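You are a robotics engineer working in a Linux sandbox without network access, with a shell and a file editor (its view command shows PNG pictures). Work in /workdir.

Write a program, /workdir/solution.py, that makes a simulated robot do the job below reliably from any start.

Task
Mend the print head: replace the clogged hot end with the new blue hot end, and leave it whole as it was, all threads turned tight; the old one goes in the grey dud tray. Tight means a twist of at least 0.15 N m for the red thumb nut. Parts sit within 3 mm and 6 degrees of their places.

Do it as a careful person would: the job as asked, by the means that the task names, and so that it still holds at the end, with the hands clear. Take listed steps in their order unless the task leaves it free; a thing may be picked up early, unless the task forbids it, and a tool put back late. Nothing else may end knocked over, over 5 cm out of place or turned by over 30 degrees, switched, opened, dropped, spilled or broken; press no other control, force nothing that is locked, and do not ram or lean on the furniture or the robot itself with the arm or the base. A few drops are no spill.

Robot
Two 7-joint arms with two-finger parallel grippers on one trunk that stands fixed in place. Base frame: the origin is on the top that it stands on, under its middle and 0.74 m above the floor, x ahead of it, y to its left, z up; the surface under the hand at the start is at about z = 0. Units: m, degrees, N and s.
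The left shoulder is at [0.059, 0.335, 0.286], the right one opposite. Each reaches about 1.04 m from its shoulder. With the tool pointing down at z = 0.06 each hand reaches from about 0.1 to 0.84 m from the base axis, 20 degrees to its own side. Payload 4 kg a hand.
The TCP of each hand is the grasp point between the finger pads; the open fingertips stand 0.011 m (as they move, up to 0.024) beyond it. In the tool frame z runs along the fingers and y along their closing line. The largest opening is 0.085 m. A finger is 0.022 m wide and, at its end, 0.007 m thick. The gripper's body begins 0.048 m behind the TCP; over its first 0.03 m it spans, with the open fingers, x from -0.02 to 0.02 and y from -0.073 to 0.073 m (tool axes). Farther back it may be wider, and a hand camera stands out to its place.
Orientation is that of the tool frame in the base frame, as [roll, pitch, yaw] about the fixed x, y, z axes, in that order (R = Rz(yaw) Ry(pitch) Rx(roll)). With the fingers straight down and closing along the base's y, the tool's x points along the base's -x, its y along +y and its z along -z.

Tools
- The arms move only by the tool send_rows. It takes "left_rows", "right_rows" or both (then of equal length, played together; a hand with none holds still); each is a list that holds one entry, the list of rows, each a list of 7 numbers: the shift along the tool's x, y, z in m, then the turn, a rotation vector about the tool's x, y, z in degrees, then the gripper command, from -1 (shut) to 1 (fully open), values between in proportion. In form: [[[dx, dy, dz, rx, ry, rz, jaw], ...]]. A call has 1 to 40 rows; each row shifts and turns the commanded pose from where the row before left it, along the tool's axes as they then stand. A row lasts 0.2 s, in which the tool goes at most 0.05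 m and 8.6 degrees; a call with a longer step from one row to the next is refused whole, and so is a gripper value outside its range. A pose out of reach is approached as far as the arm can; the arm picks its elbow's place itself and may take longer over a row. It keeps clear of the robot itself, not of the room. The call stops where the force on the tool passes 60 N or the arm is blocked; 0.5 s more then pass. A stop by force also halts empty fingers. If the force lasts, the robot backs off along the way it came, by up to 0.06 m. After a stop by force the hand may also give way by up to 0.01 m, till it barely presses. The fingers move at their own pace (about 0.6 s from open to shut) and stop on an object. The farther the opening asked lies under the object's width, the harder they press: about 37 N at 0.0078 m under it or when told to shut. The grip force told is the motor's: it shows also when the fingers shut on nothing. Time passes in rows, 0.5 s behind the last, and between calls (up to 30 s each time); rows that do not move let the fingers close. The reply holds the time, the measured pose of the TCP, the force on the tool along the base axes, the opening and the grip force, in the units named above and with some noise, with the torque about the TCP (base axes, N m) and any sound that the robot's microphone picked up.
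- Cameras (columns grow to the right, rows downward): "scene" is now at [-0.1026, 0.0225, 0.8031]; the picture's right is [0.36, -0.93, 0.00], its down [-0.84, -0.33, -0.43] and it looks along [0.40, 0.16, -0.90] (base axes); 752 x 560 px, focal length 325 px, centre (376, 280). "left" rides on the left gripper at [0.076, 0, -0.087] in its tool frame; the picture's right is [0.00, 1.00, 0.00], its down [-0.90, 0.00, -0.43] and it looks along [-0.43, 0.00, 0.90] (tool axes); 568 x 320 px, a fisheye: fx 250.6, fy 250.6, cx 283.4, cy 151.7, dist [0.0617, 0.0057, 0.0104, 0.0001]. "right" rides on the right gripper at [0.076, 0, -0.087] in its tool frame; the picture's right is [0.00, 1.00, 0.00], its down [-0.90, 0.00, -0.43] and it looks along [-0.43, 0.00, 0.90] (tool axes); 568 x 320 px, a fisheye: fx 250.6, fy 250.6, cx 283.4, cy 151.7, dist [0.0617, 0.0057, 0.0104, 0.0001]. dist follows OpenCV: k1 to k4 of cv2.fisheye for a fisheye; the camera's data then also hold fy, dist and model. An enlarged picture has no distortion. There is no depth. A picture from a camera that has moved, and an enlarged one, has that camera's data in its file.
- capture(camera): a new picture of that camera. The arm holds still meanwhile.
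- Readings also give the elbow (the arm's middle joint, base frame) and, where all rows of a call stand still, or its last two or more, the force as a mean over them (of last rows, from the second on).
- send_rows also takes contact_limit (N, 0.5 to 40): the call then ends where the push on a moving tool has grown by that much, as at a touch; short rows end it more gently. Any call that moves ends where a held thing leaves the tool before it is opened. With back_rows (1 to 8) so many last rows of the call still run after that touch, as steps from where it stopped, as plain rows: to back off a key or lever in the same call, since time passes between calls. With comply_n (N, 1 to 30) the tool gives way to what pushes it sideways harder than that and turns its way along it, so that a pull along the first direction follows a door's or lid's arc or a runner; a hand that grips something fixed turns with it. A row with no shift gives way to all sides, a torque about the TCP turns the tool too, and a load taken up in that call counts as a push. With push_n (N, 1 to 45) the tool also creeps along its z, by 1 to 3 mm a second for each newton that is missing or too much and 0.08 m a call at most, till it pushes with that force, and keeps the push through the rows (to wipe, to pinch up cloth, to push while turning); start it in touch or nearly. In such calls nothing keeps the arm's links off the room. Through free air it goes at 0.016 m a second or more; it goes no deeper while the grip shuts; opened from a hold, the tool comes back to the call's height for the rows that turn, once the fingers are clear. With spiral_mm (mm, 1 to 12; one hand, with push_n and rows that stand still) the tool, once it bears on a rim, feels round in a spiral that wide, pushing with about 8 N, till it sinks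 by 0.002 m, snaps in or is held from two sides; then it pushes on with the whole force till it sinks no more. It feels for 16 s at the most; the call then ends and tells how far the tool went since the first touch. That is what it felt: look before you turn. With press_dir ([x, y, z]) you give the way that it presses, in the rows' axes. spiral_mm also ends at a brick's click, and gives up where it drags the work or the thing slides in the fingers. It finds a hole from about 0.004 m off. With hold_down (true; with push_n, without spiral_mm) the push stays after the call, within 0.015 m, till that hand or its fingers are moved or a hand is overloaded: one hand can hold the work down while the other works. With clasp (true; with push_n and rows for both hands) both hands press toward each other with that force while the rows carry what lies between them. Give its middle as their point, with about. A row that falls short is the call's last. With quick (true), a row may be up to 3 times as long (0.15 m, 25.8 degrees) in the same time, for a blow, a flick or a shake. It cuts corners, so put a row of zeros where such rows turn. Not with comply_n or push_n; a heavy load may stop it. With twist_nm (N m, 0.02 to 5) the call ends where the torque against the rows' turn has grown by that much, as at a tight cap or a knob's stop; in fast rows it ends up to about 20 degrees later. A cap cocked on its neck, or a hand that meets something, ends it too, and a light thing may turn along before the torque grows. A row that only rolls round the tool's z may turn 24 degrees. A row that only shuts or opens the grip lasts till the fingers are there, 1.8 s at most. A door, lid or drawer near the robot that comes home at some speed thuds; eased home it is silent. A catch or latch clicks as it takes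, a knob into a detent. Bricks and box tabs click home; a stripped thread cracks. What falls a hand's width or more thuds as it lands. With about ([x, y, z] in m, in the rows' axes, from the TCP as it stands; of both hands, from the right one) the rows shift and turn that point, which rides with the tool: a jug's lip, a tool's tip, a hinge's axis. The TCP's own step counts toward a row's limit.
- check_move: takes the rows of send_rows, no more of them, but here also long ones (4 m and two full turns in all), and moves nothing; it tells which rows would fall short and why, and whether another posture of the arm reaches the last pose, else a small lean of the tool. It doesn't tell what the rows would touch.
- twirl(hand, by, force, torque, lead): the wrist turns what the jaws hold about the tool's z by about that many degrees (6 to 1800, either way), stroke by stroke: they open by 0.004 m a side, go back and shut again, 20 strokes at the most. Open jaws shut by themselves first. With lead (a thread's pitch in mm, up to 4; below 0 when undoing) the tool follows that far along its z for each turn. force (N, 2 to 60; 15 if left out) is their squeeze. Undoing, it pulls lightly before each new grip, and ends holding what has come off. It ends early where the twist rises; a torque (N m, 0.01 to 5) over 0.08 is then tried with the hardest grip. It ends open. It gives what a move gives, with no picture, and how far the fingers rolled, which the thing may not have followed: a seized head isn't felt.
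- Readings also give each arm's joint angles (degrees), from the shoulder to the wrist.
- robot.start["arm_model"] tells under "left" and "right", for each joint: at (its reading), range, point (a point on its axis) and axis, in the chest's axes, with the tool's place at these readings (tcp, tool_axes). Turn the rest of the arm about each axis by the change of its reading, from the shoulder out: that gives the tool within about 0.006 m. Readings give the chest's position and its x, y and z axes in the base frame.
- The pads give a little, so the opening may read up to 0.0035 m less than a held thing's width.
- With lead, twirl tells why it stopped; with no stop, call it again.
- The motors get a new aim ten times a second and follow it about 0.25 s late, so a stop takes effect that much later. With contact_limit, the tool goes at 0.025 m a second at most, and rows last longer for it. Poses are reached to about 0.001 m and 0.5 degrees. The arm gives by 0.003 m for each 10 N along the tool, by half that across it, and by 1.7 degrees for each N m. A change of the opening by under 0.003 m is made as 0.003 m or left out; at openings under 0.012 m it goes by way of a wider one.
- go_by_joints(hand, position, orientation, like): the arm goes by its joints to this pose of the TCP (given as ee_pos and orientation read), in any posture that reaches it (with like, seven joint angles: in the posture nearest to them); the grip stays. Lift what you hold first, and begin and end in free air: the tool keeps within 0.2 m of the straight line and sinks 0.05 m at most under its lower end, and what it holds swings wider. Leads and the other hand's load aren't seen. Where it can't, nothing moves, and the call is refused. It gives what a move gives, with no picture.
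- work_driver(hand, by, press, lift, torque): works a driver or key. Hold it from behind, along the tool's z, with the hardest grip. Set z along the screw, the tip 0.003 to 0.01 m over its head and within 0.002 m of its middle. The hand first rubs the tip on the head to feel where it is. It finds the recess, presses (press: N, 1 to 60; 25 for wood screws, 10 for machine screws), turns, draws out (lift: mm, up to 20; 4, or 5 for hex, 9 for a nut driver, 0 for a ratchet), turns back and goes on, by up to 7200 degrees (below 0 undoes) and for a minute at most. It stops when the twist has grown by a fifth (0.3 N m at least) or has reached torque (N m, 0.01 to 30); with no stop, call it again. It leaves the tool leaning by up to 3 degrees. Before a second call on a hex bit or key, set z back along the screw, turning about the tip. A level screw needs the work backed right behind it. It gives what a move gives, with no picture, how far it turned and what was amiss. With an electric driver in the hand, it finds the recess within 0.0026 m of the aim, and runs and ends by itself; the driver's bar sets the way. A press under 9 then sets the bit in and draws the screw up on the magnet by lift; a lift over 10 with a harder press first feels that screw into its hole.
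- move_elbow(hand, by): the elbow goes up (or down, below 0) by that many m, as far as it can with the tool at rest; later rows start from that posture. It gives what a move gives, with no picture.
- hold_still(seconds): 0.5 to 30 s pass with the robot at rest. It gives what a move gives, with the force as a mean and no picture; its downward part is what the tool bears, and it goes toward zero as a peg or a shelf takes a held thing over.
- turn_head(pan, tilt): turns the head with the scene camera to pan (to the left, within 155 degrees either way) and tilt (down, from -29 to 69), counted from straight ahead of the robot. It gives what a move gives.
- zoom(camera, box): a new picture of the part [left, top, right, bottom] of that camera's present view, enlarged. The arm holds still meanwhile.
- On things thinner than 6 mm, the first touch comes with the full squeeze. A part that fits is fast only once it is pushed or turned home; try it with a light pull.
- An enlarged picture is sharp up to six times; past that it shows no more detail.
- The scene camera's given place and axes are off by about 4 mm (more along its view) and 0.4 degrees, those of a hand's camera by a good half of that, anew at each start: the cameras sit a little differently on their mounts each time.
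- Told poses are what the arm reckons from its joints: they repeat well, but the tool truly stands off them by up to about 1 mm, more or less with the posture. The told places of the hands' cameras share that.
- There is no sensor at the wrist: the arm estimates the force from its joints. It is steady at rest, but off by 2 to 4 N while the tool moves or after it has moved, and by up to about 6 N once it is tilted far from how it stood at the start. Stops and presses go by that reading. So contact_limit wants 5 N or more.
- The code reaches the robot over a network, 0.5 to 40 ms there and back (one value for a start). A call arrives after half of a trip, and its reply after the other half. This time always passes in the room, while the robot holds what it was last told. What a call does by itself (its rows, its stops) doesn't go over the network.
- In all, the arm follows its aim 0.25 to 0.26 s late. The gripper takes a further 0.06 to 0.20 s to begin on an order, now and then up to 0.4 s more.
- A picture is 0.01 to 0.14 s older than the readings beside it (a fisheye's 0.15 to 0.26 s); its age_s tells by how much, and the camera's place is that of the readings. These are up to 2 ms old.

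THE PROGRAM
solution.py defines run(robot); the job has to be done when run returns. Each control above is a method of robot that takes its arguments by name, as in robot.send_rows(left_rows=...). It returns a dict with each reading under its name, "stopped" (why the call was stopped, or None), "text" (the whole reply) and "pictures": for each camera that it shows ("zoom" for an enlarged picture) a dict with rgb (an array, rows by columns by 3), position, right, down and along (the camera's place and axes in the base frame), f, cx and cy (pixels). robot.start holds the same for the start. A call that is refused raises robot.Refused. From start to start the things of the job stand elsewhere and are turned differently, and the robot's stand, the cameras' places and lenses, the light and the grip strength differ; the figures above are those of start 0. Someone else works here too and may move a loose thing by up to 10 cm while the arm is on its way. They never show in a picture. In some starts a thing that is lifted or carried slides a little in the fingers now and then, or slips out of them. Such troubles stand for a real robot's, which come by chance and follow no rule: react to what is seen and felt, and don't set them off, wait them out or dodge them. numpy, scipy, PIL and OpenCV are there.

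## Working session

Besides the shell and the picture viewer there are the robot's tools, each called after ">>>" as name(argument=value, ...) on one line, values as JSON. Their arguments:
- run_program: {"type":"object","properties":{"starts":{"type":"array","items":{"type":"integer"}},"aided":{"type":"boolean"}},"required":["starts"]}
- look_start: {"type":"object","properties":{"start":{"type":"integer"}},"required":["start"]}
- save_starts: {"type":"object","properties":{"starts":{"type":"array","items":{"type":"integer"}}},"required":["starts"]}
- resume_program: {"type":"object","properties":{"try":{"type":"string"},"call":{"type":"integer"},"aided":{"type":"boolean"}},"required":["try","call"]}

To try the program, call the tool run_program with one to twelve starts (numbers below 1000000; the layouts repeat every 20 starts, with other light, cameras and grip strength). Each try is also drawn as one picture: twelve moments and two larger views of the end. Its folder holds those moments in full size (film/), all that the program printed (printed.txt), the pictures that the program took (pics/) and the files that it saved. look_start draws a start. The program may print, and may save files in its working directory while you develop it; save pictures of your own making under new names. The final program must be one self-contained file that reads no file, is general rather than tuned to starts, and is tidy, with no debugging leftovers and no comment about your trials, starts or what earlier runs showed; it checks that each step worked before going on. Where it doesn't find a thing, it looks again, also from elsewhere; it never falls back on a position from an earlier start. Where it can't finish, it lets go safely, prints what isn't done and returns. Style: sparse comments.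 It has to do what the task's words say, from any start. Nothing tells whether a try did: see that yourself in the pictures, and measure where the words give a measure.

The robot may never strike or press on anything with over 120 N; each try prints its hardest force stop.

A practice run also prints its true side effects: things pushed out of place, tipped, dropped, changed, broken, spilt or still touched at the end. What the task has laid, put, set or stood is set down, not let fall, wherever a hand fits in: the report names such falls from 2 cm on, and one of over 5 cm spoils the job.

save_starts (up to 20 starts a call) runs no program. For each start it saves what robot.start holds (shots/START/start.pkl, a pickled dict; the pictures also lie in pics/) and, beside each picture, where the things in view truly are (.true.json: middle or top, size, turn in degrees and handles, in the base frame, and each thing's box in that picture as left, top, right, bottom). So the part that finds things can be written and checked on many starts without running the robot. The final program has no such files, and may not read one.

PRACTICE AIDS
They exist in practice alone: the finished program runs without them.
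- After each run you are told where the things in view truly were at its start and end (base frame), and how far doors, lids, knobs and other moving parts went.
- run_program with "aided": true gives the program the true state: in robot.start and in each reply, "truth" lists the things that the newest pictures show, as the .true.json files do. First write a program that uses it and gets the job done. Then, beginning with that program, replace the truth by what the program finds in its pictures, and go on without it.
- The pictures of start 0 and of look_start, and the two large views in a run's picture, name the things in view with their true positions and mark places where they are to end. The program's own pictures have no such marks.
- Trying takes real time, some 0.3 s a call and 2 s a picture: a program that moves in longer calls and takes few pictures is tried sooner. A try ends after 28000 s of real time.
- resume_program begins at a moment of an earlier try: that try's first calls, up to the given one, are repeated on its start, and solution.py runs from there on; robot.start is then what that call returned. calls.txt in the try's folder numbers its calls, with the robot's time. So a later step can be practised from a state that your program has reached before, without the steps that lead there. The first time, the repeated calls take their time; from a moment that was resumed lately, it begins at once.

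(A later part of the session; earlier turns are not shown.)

>>> run_program(starts=[1913,1936,1947,1963,1980,2001,2022,2044,2065,2086,2108,2129])

```text
start 1913: the program ran to its end; ended at 982 s after 504 calls; force stops 0; side effects: none; picture: runs/043_start1913/film.png
truly, at the start (base frame, m): new blue hot end middle [0.458, -0.158, 0.021], turned -97.0 degrees; orange fan shroud middle [0.319, 0.03, 0.054], turned -90.0 degrees; red thumb nut middle [0.33, 0.07, 0.065], turned -90.0 degrees; red thumb nut middle [0.33, -0.01, 0.065], turned -90.0 degrees; clogged hot end middle [0.326, 0.03, 0.041], turned -90.0 degrees; dud tray top [0.385, 0.205, 0.014], turned -90.0 degrees; print head leaflet middle [0.609, -0.051, 0.133], turned -90.0 degrees; print head carriage middle [0.346, 0.03, 0.044], turned -90.0 degrees; grey dud tray middle [0.385, 0.205, 0.023], turned -90.0 degrees; print head board middle [0.35, 0.03, 0.015], turned -90.0 degrees
truly, at the end (base frame, m): new blue hot end middle [0.327, 0.03, 0.041], turned -91.0 degrees; orange fan shroud middle [0.32, 0.03, 0.054], turned -91.0 degrees; red thumb nut middle [0.33, 0.07, 0.065], turned -92.0 degrees; red thumb nut middle [0.33, -0.01, 0.065], turned 125.0 degrees; clogged hot end middle [0.387, 0.206, 0.025], turned 179.0 degrees; dud tray top [0.385, 0.205, 0.014], turned -90.0 degrees; print head carriage middle [0.346, 0.03, 0.044], turned -90.0 degrees; print head board middle [0.35, 0.03, 0.015], turned -90.0 degrees; print head leaflet middle [0.609, -0.051, 0.133], turned -90.0 degrees; grey dud tray middle [0.385, 0.205, 0.023], turned -90.0 degrees
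The left nut took 0.28 N m, with its top at 73.9 mm.
The right nut took 0.28 N m, with its top at 73.9 mm.
The print head is mended.

start 1936: the program ran to its end; ended at 985 s after 499 calls; force stops 0; side effects: none; picture: runs/043_start1936/film.png
truly, at the start (base frame, m): new blue hot end middle [0.383, -0.051, 0.021], turned -77.0 degrees; orange fan shroud middle [0.319, 0.08, 0.054], turned -90.0 degrees; red thumb nut middle [0.33, 0.12, 0.065], turned -90.0 degrees; red thumb nut middle [0.33, 0.04, 0.065], turned -90.0 degrees; clogged hot end middle [0.326, 0.08, 0.041], turned -90.0 degrees; dud tray top [0.385, 0.255, 0.014], turned -90.0 degrees; print head leaflet middle [0.616, 0.161, 0.133], turned -92.0 degrees; print head carriage middle [0.346, 0.08, 0.044], turned -90.0 degrees; grey dud tray middle [0.385, 0.255, 0.023], turned -90.0 degrees; print head board middle [0.35, 0.08, 0.015], turned -90.0 degrees
truly, at the end (base frame, m): new blue hot end middle [0.327, 0.079, 0.041], turned -90.0 degrees; orange fan shroud middle [0.319, 0.08, 0.054], turned -90.0 degrees; red thumb nut middle [0.33, 0.12, 0.065], turned -93.0 degrees; red thumb nut middle [0.33, 0.04, 0.065], turned 131.0 degrees; clogged hot end middle [0.386, 0.255, 0.025], turned -180.0 degrees; dud tray top [0.385, 0.255, 0.014], turned -90.0 degrees; print head carriage middle [0.346, 0.08, 0.044], turned -90.0 degrees; print head board middle [0.35, 0.08, 0.015], turned -90.0 degrees; grey dud tray middle [0.385, 0.255, 0.023], turned -90.0 degrees; print head leaflet middle [0.616, 0.161, 0.133], turned -92.0 degrees
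The left nut took 0.28 N m, with its top at 74.0 mm.
The right nut took 0.28 N m, with its top at 73.9 mm.
The print head is mended.

start 1947: the program ran to its end; ended at 1135 s after 593 calls; force stops 0; side effects: none; picture: runs/043_start1947/film.png
truly, at the start (base frame, m): new blue hot end middle [0.504, -0.19, 0.011], turned -72.0 degrees; orange fan shroud middle [0.319, -0.02, 0.054], turned -90.0 degrees; red thumb nut middle [0.33, 0.02, 0.065], turned -90.0 degrees; red thumb nut middle [0.33, -0.06, 0.065], turned -90.0 degrees; clogged hot end middle [0.326, -0.02, 0.041], turned -90.0 degrees; dud tray top [0.385, 0.155, 0.014], turned -90.0 degrees; grey dud tray middle [0.385, 0.155, 0.023], turned -90.0 degrees; print head leaflet middle [0.617, 0.004, 0.133], turned -90.0 degrees; print head carriage middle [0.346, -0.02, 0.044], turned -90.0 degrees; print head board middle [0.35, -0.02, 0.015], turned -90.0 degrees
truly, at the end (base frame, m): new blue hot end middle [0.327, -0.018, 0.041], turned -89.0 degrees; orange fan shroud middle [0.319, -0.019, 0.054], turned -89.0 degrees; red thumb nut middle [0.33, 0.02, 0.065], turned 99.0 degrees; red thumb nut middle [0.33, -0.06, 0.065], turned 139.0 degrees; clogged hot end middle [0.388, 0.157, 0.025], turned 180.0 degrees; dud tray top [0.385, 0.155, 0.014], turned -90.0 degrees; print head carriage middle [0.346, -0.02, 0.044], turned -89.0 degrees; print head board middle [0.35, -0.02, 0.015], turned -90.0 degrees; grey dud tray middle [0.385, 0.155, 0.023], turned -90.0 degrees; print head leaflet middle [0.617, 0.004, 0.133], turned -90.0 degrees
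The left nut took 0.28 N m, with its top at 73.9 mm.
The right nut took 0.28 N m, with its top at 74.2 mm.
The print head is mended.

start 1963: the program ran to its end; ended at 1066 s after 544 calls; force stops 0; side effects: none; picture: runs/043_start1963/film.png
truly, at the start (base frame, m): new blue hot end middle [0.365, -0.226, 0.021], turned 47.0 degrees; orange fan shroud middle [0.319, -0.02, 0.054], turned -90.0 degrees; red thumb nut middle [0.33, 0.02, 0.065], turned -90.0 degrees; red thumb nut middle [0.33, -0.06, 0.065], turned -90.0 degrees; clogged hot end middle [0.326, -0.02, 0.041], turned -90.0 degrees; dud tray top [0.35, 0.111, 0.014], turned -30.0 degrees; grey dud tray middle [0.35, 0.111, 0.023], turned -30.0 degrees; print head carriage middle [0.346, -0.02, 0.044], turned -90.0 degrees; print head leaflet middle [0.609, -0.068, 0.133], turned -91.0 degrees; print head board middle [0.35, -0.02, 0.015], turned -90.0 degrees
truly, at the end (base frame, m): new blue hot end middle [0.327, -0.02, 0.041], turned -90.0 degrees; orange fan shroud middle [0.319, -0.02, 0.054], turned -91.0 degrees; red thumb nut middle [0.33, 0.02, 0.065], turned -169.0 degrees; red thumb nut middle [0.33, -0.06, 0.065], turned -127.0 degrees; clogged hot end middle [0.35, 0.112, 0.025], turned -121.0 degrees; dud tray top [0.35, 0.111, 0.014], turned -30.0 degrees; print head carriage middle [0.346, -0.02, 0.044], turned -90.0 degrees; print head board middle [0.35, -0.02, 0.015], turned -90.0 degrees; grey dud tray middle [0.35, 0.111, 0.023], turned -30.0 degrees; print head leaflet middle [0.609, -0.068, 0.133], turned -91.0 degrees
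Trying again: it slipped out of the fingers
The left nut took 0.28 N m, with its top at 74.0 mm.
The right nut took 0.28 N m, with its top at 73.9 mm.
The print head is mended.

start 1980: the program ran to its end; ended at 1001 s after 526 calls; force stops 0; side effects: none; picture: runs/043_start1980/film.png
truly, at the start (base frame, m): new blue hot end middle [0.458, -0.082, 0.021], turned 159.0 degrees; orange fan shroud middle [0.319, 0.03, 0.054], turned -90.0 degrees; red thumb nut middle [0.33, 0.07, 0.065], turned -90.0 degrees; red thumb nut middle [0.33, -0.01, 0.065], turned -90.0 degrees; clogged hot end middle [0.326, 0.03, 0.041], turned -90.0 degrees; dud tray top [0.385, 0.205, 0.014], turned -90.0 degrees; print head carriage middle [0.346, 0.03, 0.044], turned -90.0 degrees; grey dud tray middle [0.385, 0.205, 0.023], turned -90.0 degrees; print head leaflet middle [0.611, 0.032, 0.133], turned -89.0 degrees; print head board middle [0.35, 0.03, 0.015], turned -90.0 degrees
truly, at the end (base frame, m): new blue hot end middle [0.327, 0.031, 0.041], turned -90.0 degrees; orange fan shroud middle [0.319, 0.03, 0.054], turned -90.0 degrees; red thumb nut middle [0.33, 0.07, 0.065], turned -99.0 degrees; red thumb nut middle [0.33, -0.01, 0.065], turned 125.0 degrees; clogged hot end middle [0.385, 0.205, 0.025], turned 180.0 degrees; dud tray top [0.385, 0.205, 0.014], turned -90.0 degrees; print head carriage middle [0.346, 0.03, 0.044], turned -90.0 degrees; print head board middle [0.35, 0.03, 0.015], turned -90.0 degrees; print head leaflet middle [0.611, 0.032, 0.133], turned -89.0 degrees; grey dud tray middle [0.385, 0.205, 0.023], turned -90.0 degrees
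The left nut took 0.28 N m, with its top at 73.9 mm.
The right nut took 0.28 N m, with its top at 73.9 mm.
The print head is mended.

start 2001: the program ran to its end; ended at 1006 s after 523 calls; force stops 0; side effects: none; picture: runs/043_start2001/film.png
truly, at the start (base frame, m): new blue hot end middle [0.423, -0.137, 0.021], turned -21.0 degrees; orange fan shroud middle [0.319, -0.02, 0.054], turned -90.0 degrees; red thumb nut middle [0.33, 0.02, 0.065], turned -90.0 degrees; red thumb nut middle [0.33, -0.06, 0.065], turned -90.0 degrees; clogged hot end middle [0.326, -0.02, 0.041], turned -90.0 degrees; dud tray top [0.385, 0.155, 0.014], turned -90.0 degrees; grey dud tray middle [0.385, 0.155, 0.023], turned -90.0 degrees; print head carriage middle [0.346, -0.02, 0.044], turned -90.0 degrees; print head leaflet middle [0.614, -0.023, 0.133], turned -93.0 degrees; print head board middle [0.35, -0.02, 0.015], turned -90.0 degrees
truly, at the end (base frame, m): new blue hot end middle [0.327, -0.018, 0.041], turned -91.0 degrees; orange fan shroud middle [0.32, -0.019, 0.054], turned -90.0 degrees; red thumb nut middle [0.331, 0.02, 0.065], turned -104.0 degrees; red thumb nut middle [0.33, -0.06, 0.065], turned 141.0 degrees; clogged hot end middle [0.386, 0.156, 0.025], turned 180.0 degrees; dud tray top [0.385, 0.155, 0.014], turned -90.0 degrees; print head carriage middle [0.346, -0.02, 0.044], turned -90.0 degrees; print head board middle [0.35, -0.02, 0.015], turned -90.0 degrees; grey dud tray middle [0.385, 0.155, 0.023], turned -90.0 degrees; print head leaflet middle [0.614, -0.023, 0.133], turned -93.0 degrees
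The left nut took 0.28 N m, with its top at 74.3 mm.
The right nut took 0.28 N m, with its top at 74.2 mm.
The print head is mended.

start 2022: the program ran to its end; ended at 1052 s after 525 calls; force stops 0; side effects: none; picture: runs/043_start2022/film.png
truly, at the start (base frame, m): new blue hot end middle [0.372, -0.328, 0.021], turned 121.0 degrees; orange fan shroud middle [0.319, -0.12, 0.054], turned -90.0 degrees; red thumb nut middle [0.33, -0.08, 0.065], turned -90.0 degrees; red thumb nut middle [0.33, -0.16, 0.065], turned -90.0 degrees; clogged hot end middle [0.326, -0.12, 0.041], turned -90.0 degrees; dud tray top [0.385, 0.055, 0.014], turned -90.0 degrees; print head leaflet middle [0.613, -0.161, 0.133], turned -87.0 degrees; print head carriage middle [0.346, -0.12, 0.044], turned -90.0 degrees; grey dud tray middle [0.385, 0.055, 0.023], turned -90.0 degrees; print head board middle [0.35, -0.12, 0.015], turned -90.0 degrees
truly, at the end (base frame, m): new blue hot end middle [0.327, -0.121, 0.041], turned -90.0 degrees; orange fan shroud middle [0.319, -0.12, 0.054], turned -90.0 degrees; red thumb nut middle [0.33, -0.08, 0.065], turned 21.0 degrees; red thumb nut middle [0.33, -0.16, 0.065], turned 155.0 degrees; clogged hot end middle [0.387, 0.055, 0.025], turned -180.0 degrees; dud tray top [0.385, 0.055, 0.014], turned -90.0 degrees; print head carriage middle [0.346, -0.12, 0.044], turned -90.0 degrees; print head board middle [0.35, -0.12, 0.015], turned -90.0 degrees; print head leaflet middle [0.613, -0.161, 0.133], turned -87.0 degrees; grey dud tray middle [0.385, 0.055, 0.023], turned -90.0 degrees
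Trying again: it slipped out of the fingers
The left nut took 0.28 N m, with its top at 73.9 mm.
The right nut took 0.28 N m, with its top at 73.8 mm.
The print head is mended.

start 2044: the program ran to its end; ended at 982 s after 490 calls; force stops 0; side effects: none; picture: runs/043_start2044/film.png
truly, at the start (base frame, m): new blue hot end middle [0.356, -0.149, 0.021], turned 151.0 degrees; orange fan shroud middle [0.319, -0.02, 0.054], turned -90.0 degrees; red thumb nut middle [0.33, 0.02, 0.065], turned -90.0 degrees; red thumb nut middle [0.33, -0.06, 0.065], turned -90.0 degrees; clogged hot end middle [0.326, -0.02, 0.041], turned -90.0 degrees; dud tray top [0.385, 0.155, 0.014], turned -90.0 degrees; grey dud tray middle [0.385, 0.155, 0.023], turned -90.0 degrees; print head leaflet middle [0.606, -0.04, 0.133], turned -91.0 degrees; print head carriage middle [0.346, -0.02, 0.044], turned -90.0 degrees; print head board middle [0.35, -0.02, 0.015], turned -90.0 degrees
truly, at the end (base frame, m): new blue hot end middle [0.327, -0.02, 0.041], turned -90.0 degrees; orange fan shroud middle [0.319, -0.019, 0.054], turned -90.0 degrees; red thumb nut middle [0.33, 0.02, 0.065], turned -79.0 degrees; red thumb nut middle [0.33, -0.06, 0.065], turned 140.0 degrees; clogged hot end middle [0.385, 0.155, 0.025], turned 180.0 degrees; dud tray top [0.385, 0.155, 0.014], turned -90.0 degrees; print head carriage middle [0.346, -0.02, 0.044], turned -90.0 degrees; print head board middle [0.35, -0.02, 0.015], turned -90.0 degrees; print head leaflet middle [0.606, -0.04, 0.133], turned -91.0 degrees; grey dud tray middle [0.385, 0.155, 0.023], turned -90.0 degrees
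The left nut took 0.28 N m, with its top at 74.1 mm.
The right nut took 0.28 N m, with its top at 74.2 mm.
The print head is mended.

start 2065: the program ran to its end; ended at 996 s after 509 calls; force stops 0; side effects: none; picture: runs/043_start2065/film.png
truly, at the start (base frame, m): new blue hot end middle [0.295, -0.218, 0.021], turned -179.0 degrees; orange fan shroud middle [0.269, -0.07, 0.054], turned -90.0 degrees; red thumb nut middle [0.28, -0.03, 0.065], turned -90.0 degrees; red thumb nut middle [0.28, -0.11, 0.065], turned -90.0 degrees; clogged hot end middle [0.276, -0.07, 0.041], turned -90.0 degrees; dud tray top [0.335, 0.105, 0.014], turned -90.0 degrees; print head leaflet middle [0.568, -0.051, 0.133], turned -92.0 degrees; grey dud tray middle [0.335, 0.105, 0.023], turned -90.0 degrees; print head carriage middle [0.296, -0.07, 0.044], turned -90.0 degrees; print head board middle [0.3, -0.07, 0.015], turned -90.0 degrees; folded cleaning cloth middle [0.89, 0.26, 0.13], turned 180.0 degrees
truly, at the end (base frame, m): new blue hot end middle [0.277, -0.069, 0.041], turned -90.0 degrees; orange fan shroud middle [0.27, -0.069, 0.054], turned -90.0 degrees; red thumb nut middle [0.28, -0.03, 0.065], turned 80.0 degrees; red thumb nut middle [0.28, -0.11, 0.065], turned 125.0 degrees; clogged hot end middle [0.336, 0.105, 0.025], turned -180.0 degrees; dud tray top [0.335, 0.105, 0.014], turned -90.0 degrees; print head carriage middle [0.296, -0.07, 0.044], turned -90.0 degrees; print head board middle [0.3, -0.07, 0.015], turned -90.0 degrees; grey dud tray middle [0.335, 0.105, 0.023], turned -90.0 degrees; print head leaflet middle [0.568, -0.051, 0.133], turned -92.0 degrees
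The left nut took 0.28 N m, with its top at 74.2 mm.
The right nut took 0.28 N m, with its top at 74.2 mm.
The print head is mended.

start 2086: the program ran to its end; ended at 1116 s after 619 calls; force stops 0; side effects: none; picture: runs/043_start2086/film.png
truly, at the start (base frame, m): new blue hot end middle [0.326, -0.178, 0.021], turned -80.0 degrees; orange fan shroud middle [0.269, 0.03, 0.054], turned -90.0 degrees; red thumb nut middle [0.28, 0.07, 0.065], turned -90.0 degrees; red thumb nut middle [0.28, -0.01, 0.065], turned -90.0 degrees; clogged hot end middle [0.276, 0.03, 0.041], turned -90.0 degrees; dud tray top [0.335, 0.205, 0.014], turned -90.0 degrees; print head leaflet middle [0.564, 0.031, 0.133], turned -92.0 degrees; print head carriage middle [0.296, 0.03, 0.044], turned -90.0 degrees; grey dud tray middle [0.335, 0.205, 0.023], turned -90.0 degrees; print head board middle [0.3, 0.03, 0.015], turned -90.0 degrees
truly, at the end (base frame, m): new blue hot end middle [0.277, 0.031, 0.041], turned -91.0 degrees; orange fan shroud middle [0.269, 0.031, 0.054], turned -91.0 degrees; red thumb nut middle [0.281, 0.07, 0.065], turned 116.0 degrees; red thumb nut middle [0.28, -0.01, 0.065], turned 113.0 degrees; clogged hot end middle [0.335, 0.205, 0.025], turned -180.0 degrees; dud tray top [0.335, 0.205, 0.014], turned -90.0 degrees; print head carriage middle [0.296, 0.03, 0.044], turned -91.0 degrees; print head board middle [0.3, 0.03, 0.015], turned -90.0 degrees; grey dud tray middle [0.335, 0.205, 0.023], turned -90.0 degrees; print head leaflet middle [0.564, 0.031, 0.133], turned -92.0 degrees
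Trying again: it slipped out of the fingers
Trying again: the fan shroud has slid in the fingers
Trying again: it slipped out of the fingers
The left nut took 0.28 N m, with its top at 74.0 mm.
The right nut took 0.28 N m, with its top at 73.8 mm.
The print head is mended.

start 2108: the program ran to its end; ended at 1008 s after 503 calls; force stops 0; side effects: none; picture: runs/043_start2108/film.png
truly, at the start (base frame, m): new blue hot end middle [0.46, -0.193, 0.021], turned -22.0 degrees; orange fan shroud middle [0.319, -0.12, 0.054], turned -90.0 degrees; red thumb nut middle [0.33, -0.08, 0.065], turned -90.0 degrees; red thumb nut middle [0.33, -0.16, 0.065], turned -90.0 degrees; clogged hot end middle [0.326, -0.12, 0.041], turned -90.0 degrees; dud tray top [0.385, 0.055, 0.014], turned -90.0 degrees; print head leaflet middle [0.618, -0.137, 0.133], turned -92.0 degrees; grey dud tray middle [0.385, 0.055, 0.023], turned -90.0 degrees; print head carriage middle [0.346, -0.12, 0.044], turned -90.0 degrees; print head board middle [0.35, -0.12, 0.015], turned -90.0 degrees
truly, at the end (base frame, m): new blue hot end middle [0.326, -0.12, 0.041], turned -90.0 degrees; orange fan shroud middle [0.32, -0.12, 0.054], turned -90.0 degrees; red thumb nut middle [0.33, -0.08, 0.065], turned -114.0 degrees; red thumb nut middle [0.33, -0.16, 0.065], turned -158.0 degrees; clogged hot end middle [0.385, 0.054, 0.025], turned 180.0 degrees; dud tray top [0.385, 0.055, 0.014], turned -90.0 degrees; print head carriage middle [0.346, -0.12, 0.044], turned -90.0 degrees; print head board middle [0.35, -0.12, 0.015], turned -90.0 degrees; grey dud tray middle [0.385, 0.055, 0.023], turned -90.0 degrees; print head leaflet middle [0.618, -0.137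, 0.133], turned -92.0 degrees
Trying again: it slipped out of the fingers
The left nut took 0.28 N m, with its top at 74.2 mm.
The right nut took 0.28 N m, with its top at 74.0 mm.
The print head is mended.

start 2129: the program ran to its end; ended at 1669 s after 885 calls; force stops 0; side effects: none; picture: runs/043_start2129/film.png
truly, at the start (base frame, m): new blue hot end middle [0.387, -0.317, 0.021], turned 95.0 degrees; orange fan shroud middle [0.319, -0.12, 0.054], turned -90.0 degrees; red thumb nut middle [0.33, -0.08, 0.065], turned -90.0 degrees; red thumb nut middle [0.33, -0.16, 0.065], turned -90.0 degrees; clogged hot end middle [0.326, -0.12, 0.041], turned -90.0 degrees; dud tray top [0.385, 0.055, 0.014], turned -90.0 degrees; print head leaflet middle [0.621, -0.157, 0.133], turned -89.0 degrees; grey dud tray middle [0.385, 0.055, 0.023], turned -90.0 degrees; print head carriage middle [0.346, -0.12, 0.044], turned -90.0 degrees; print head board middle [0.35, -0.12, 0.015], turned -90.0 degrees
truly, at the end (base frame, m): new blue hot end middle [0.326, -0.121, 0.041], turned -90.0 degrees; orange fan shroud middle [0.32, -0.12, 0.054], turned -90.0 degrees; red thumb nut middle [0.33, -0.08, 0.065], turned -100.0 degrees; red thumb nut middle [0.33, -0.16, 0.065], turned 97.0 degrees; clogged hot end middle [0.385, 0.054, 0.025], turned -180.0 degrees; dud tray top [0.385, 0.055, 0.014], turned -90.0 degrees; print head carriage middle [0.346, -0.12, 0.044], turned -90.0 degrees; print head board middle [0.35, -0.12, 0.015], turned -90.0 degrees; grey dud tray middle [0.385, 0.055, 0.023], turned -90.0 degrees; print head leaflet middle [0.621, -0.157, 0.133], turned -89.0 degrees
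Trying again: the left nut does not turn tight
Trying again: there is no room to grip the left nut
Trying again: there is no room to grip the left nut
Opening the head again to get at the left nut.
Trying again: there is no room to grip the left nut
Trying again: there is no room to grip the left nut
Trying again: there is no room to grip the left nut
Trying again: the fan shroud has slid in the fingers
Trying again: it slipped out of the fingers
Trying again: it slipped out of the fingers
The left nut took 0.28 N m, with its top at 73.9 mm.
The right nut took 0.28 N m, with its top at 74.0 mm.
The print head is mended.
```

```bash
cd /workdir
cmp solution.py final_v4.py && echo same; ls runs/043_start2129; ls runs/043_start2129/pics | wc -l; cat dev/lg.sh; cat dev/m.py; grep -n "twirl" runs/043_start2129/calls.txt | cut -c1-260
```

```text
same
calls.txt
film
film.png
pics
printed.txt
solution.py
254
#!/bin/bash
# lg.sh run from to width
grep -v "=survey\| post \|spin\|=feel\|=calib\|spot_head\|=find_posts\|^ *[0-9]* *[0-9]* *\(set_aside\|unscrew\|tighten\) \|come off" /workdir/runs/$1/log.txt | sed 's/  */ /g; s/stopped in row.*the held thing left the tool.*/NATURAL SLIP/; s/ *it slipped out of the fingers//' | awk -v a=$2 -v b=$3 '$1>=a && $1<=b' | cut -c1-${4:-150}
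import sys,glob,cv2,numpy as np
size=int(sys.argv[1]); ims=[]
for a in sys.argv[2:]:
    run,ns=a.split(':')
    for n in ns.split(','):
        im=cv2.imread(glob.glob('/workdir/runs/%s/pics/%03d_*.png'%(run,int(n)))[0]); k=size/max(im.shape[:2])
        im=cv2.resize(im,None,fx=k,fy=k,interpolation=cv2.INTER_AREA); c=np.zeros((size,size,3),np.uint8); c[:im.shape[0],:im.shape[1]]=im[:size,:size]
        cv2.putText(c,run[-4:]+':'+n,(4,16),0,0.55,(0,255,255),1); ims.append(c)
w=min(len(ims),1600//size); ims+=[ims[0]*0]*(-len(ims)%w)
cv2.imwrite('/workdir/v/a.png',np.vstack([np.hstack(ims[i:i+w]) for i in range(0,len(ims),w)]))
72:72 168.1 s twirl
140:140 328.8 s twirl
416:416 760.2 s twirl
417:417 762.2 s twirl
418:418 764.3 s twirl
419:419 766.3 s twirl
420:420 768.3 s twirl
421:421 770.4 s twirl
422:422 772.4 s twirl
423:423 774.4 s twirl
782:782 1432.2 s twirl
783:783 1443.8 s twirl
858:858 1611.8 s twirl
863:863 1626.9 s twirl
```

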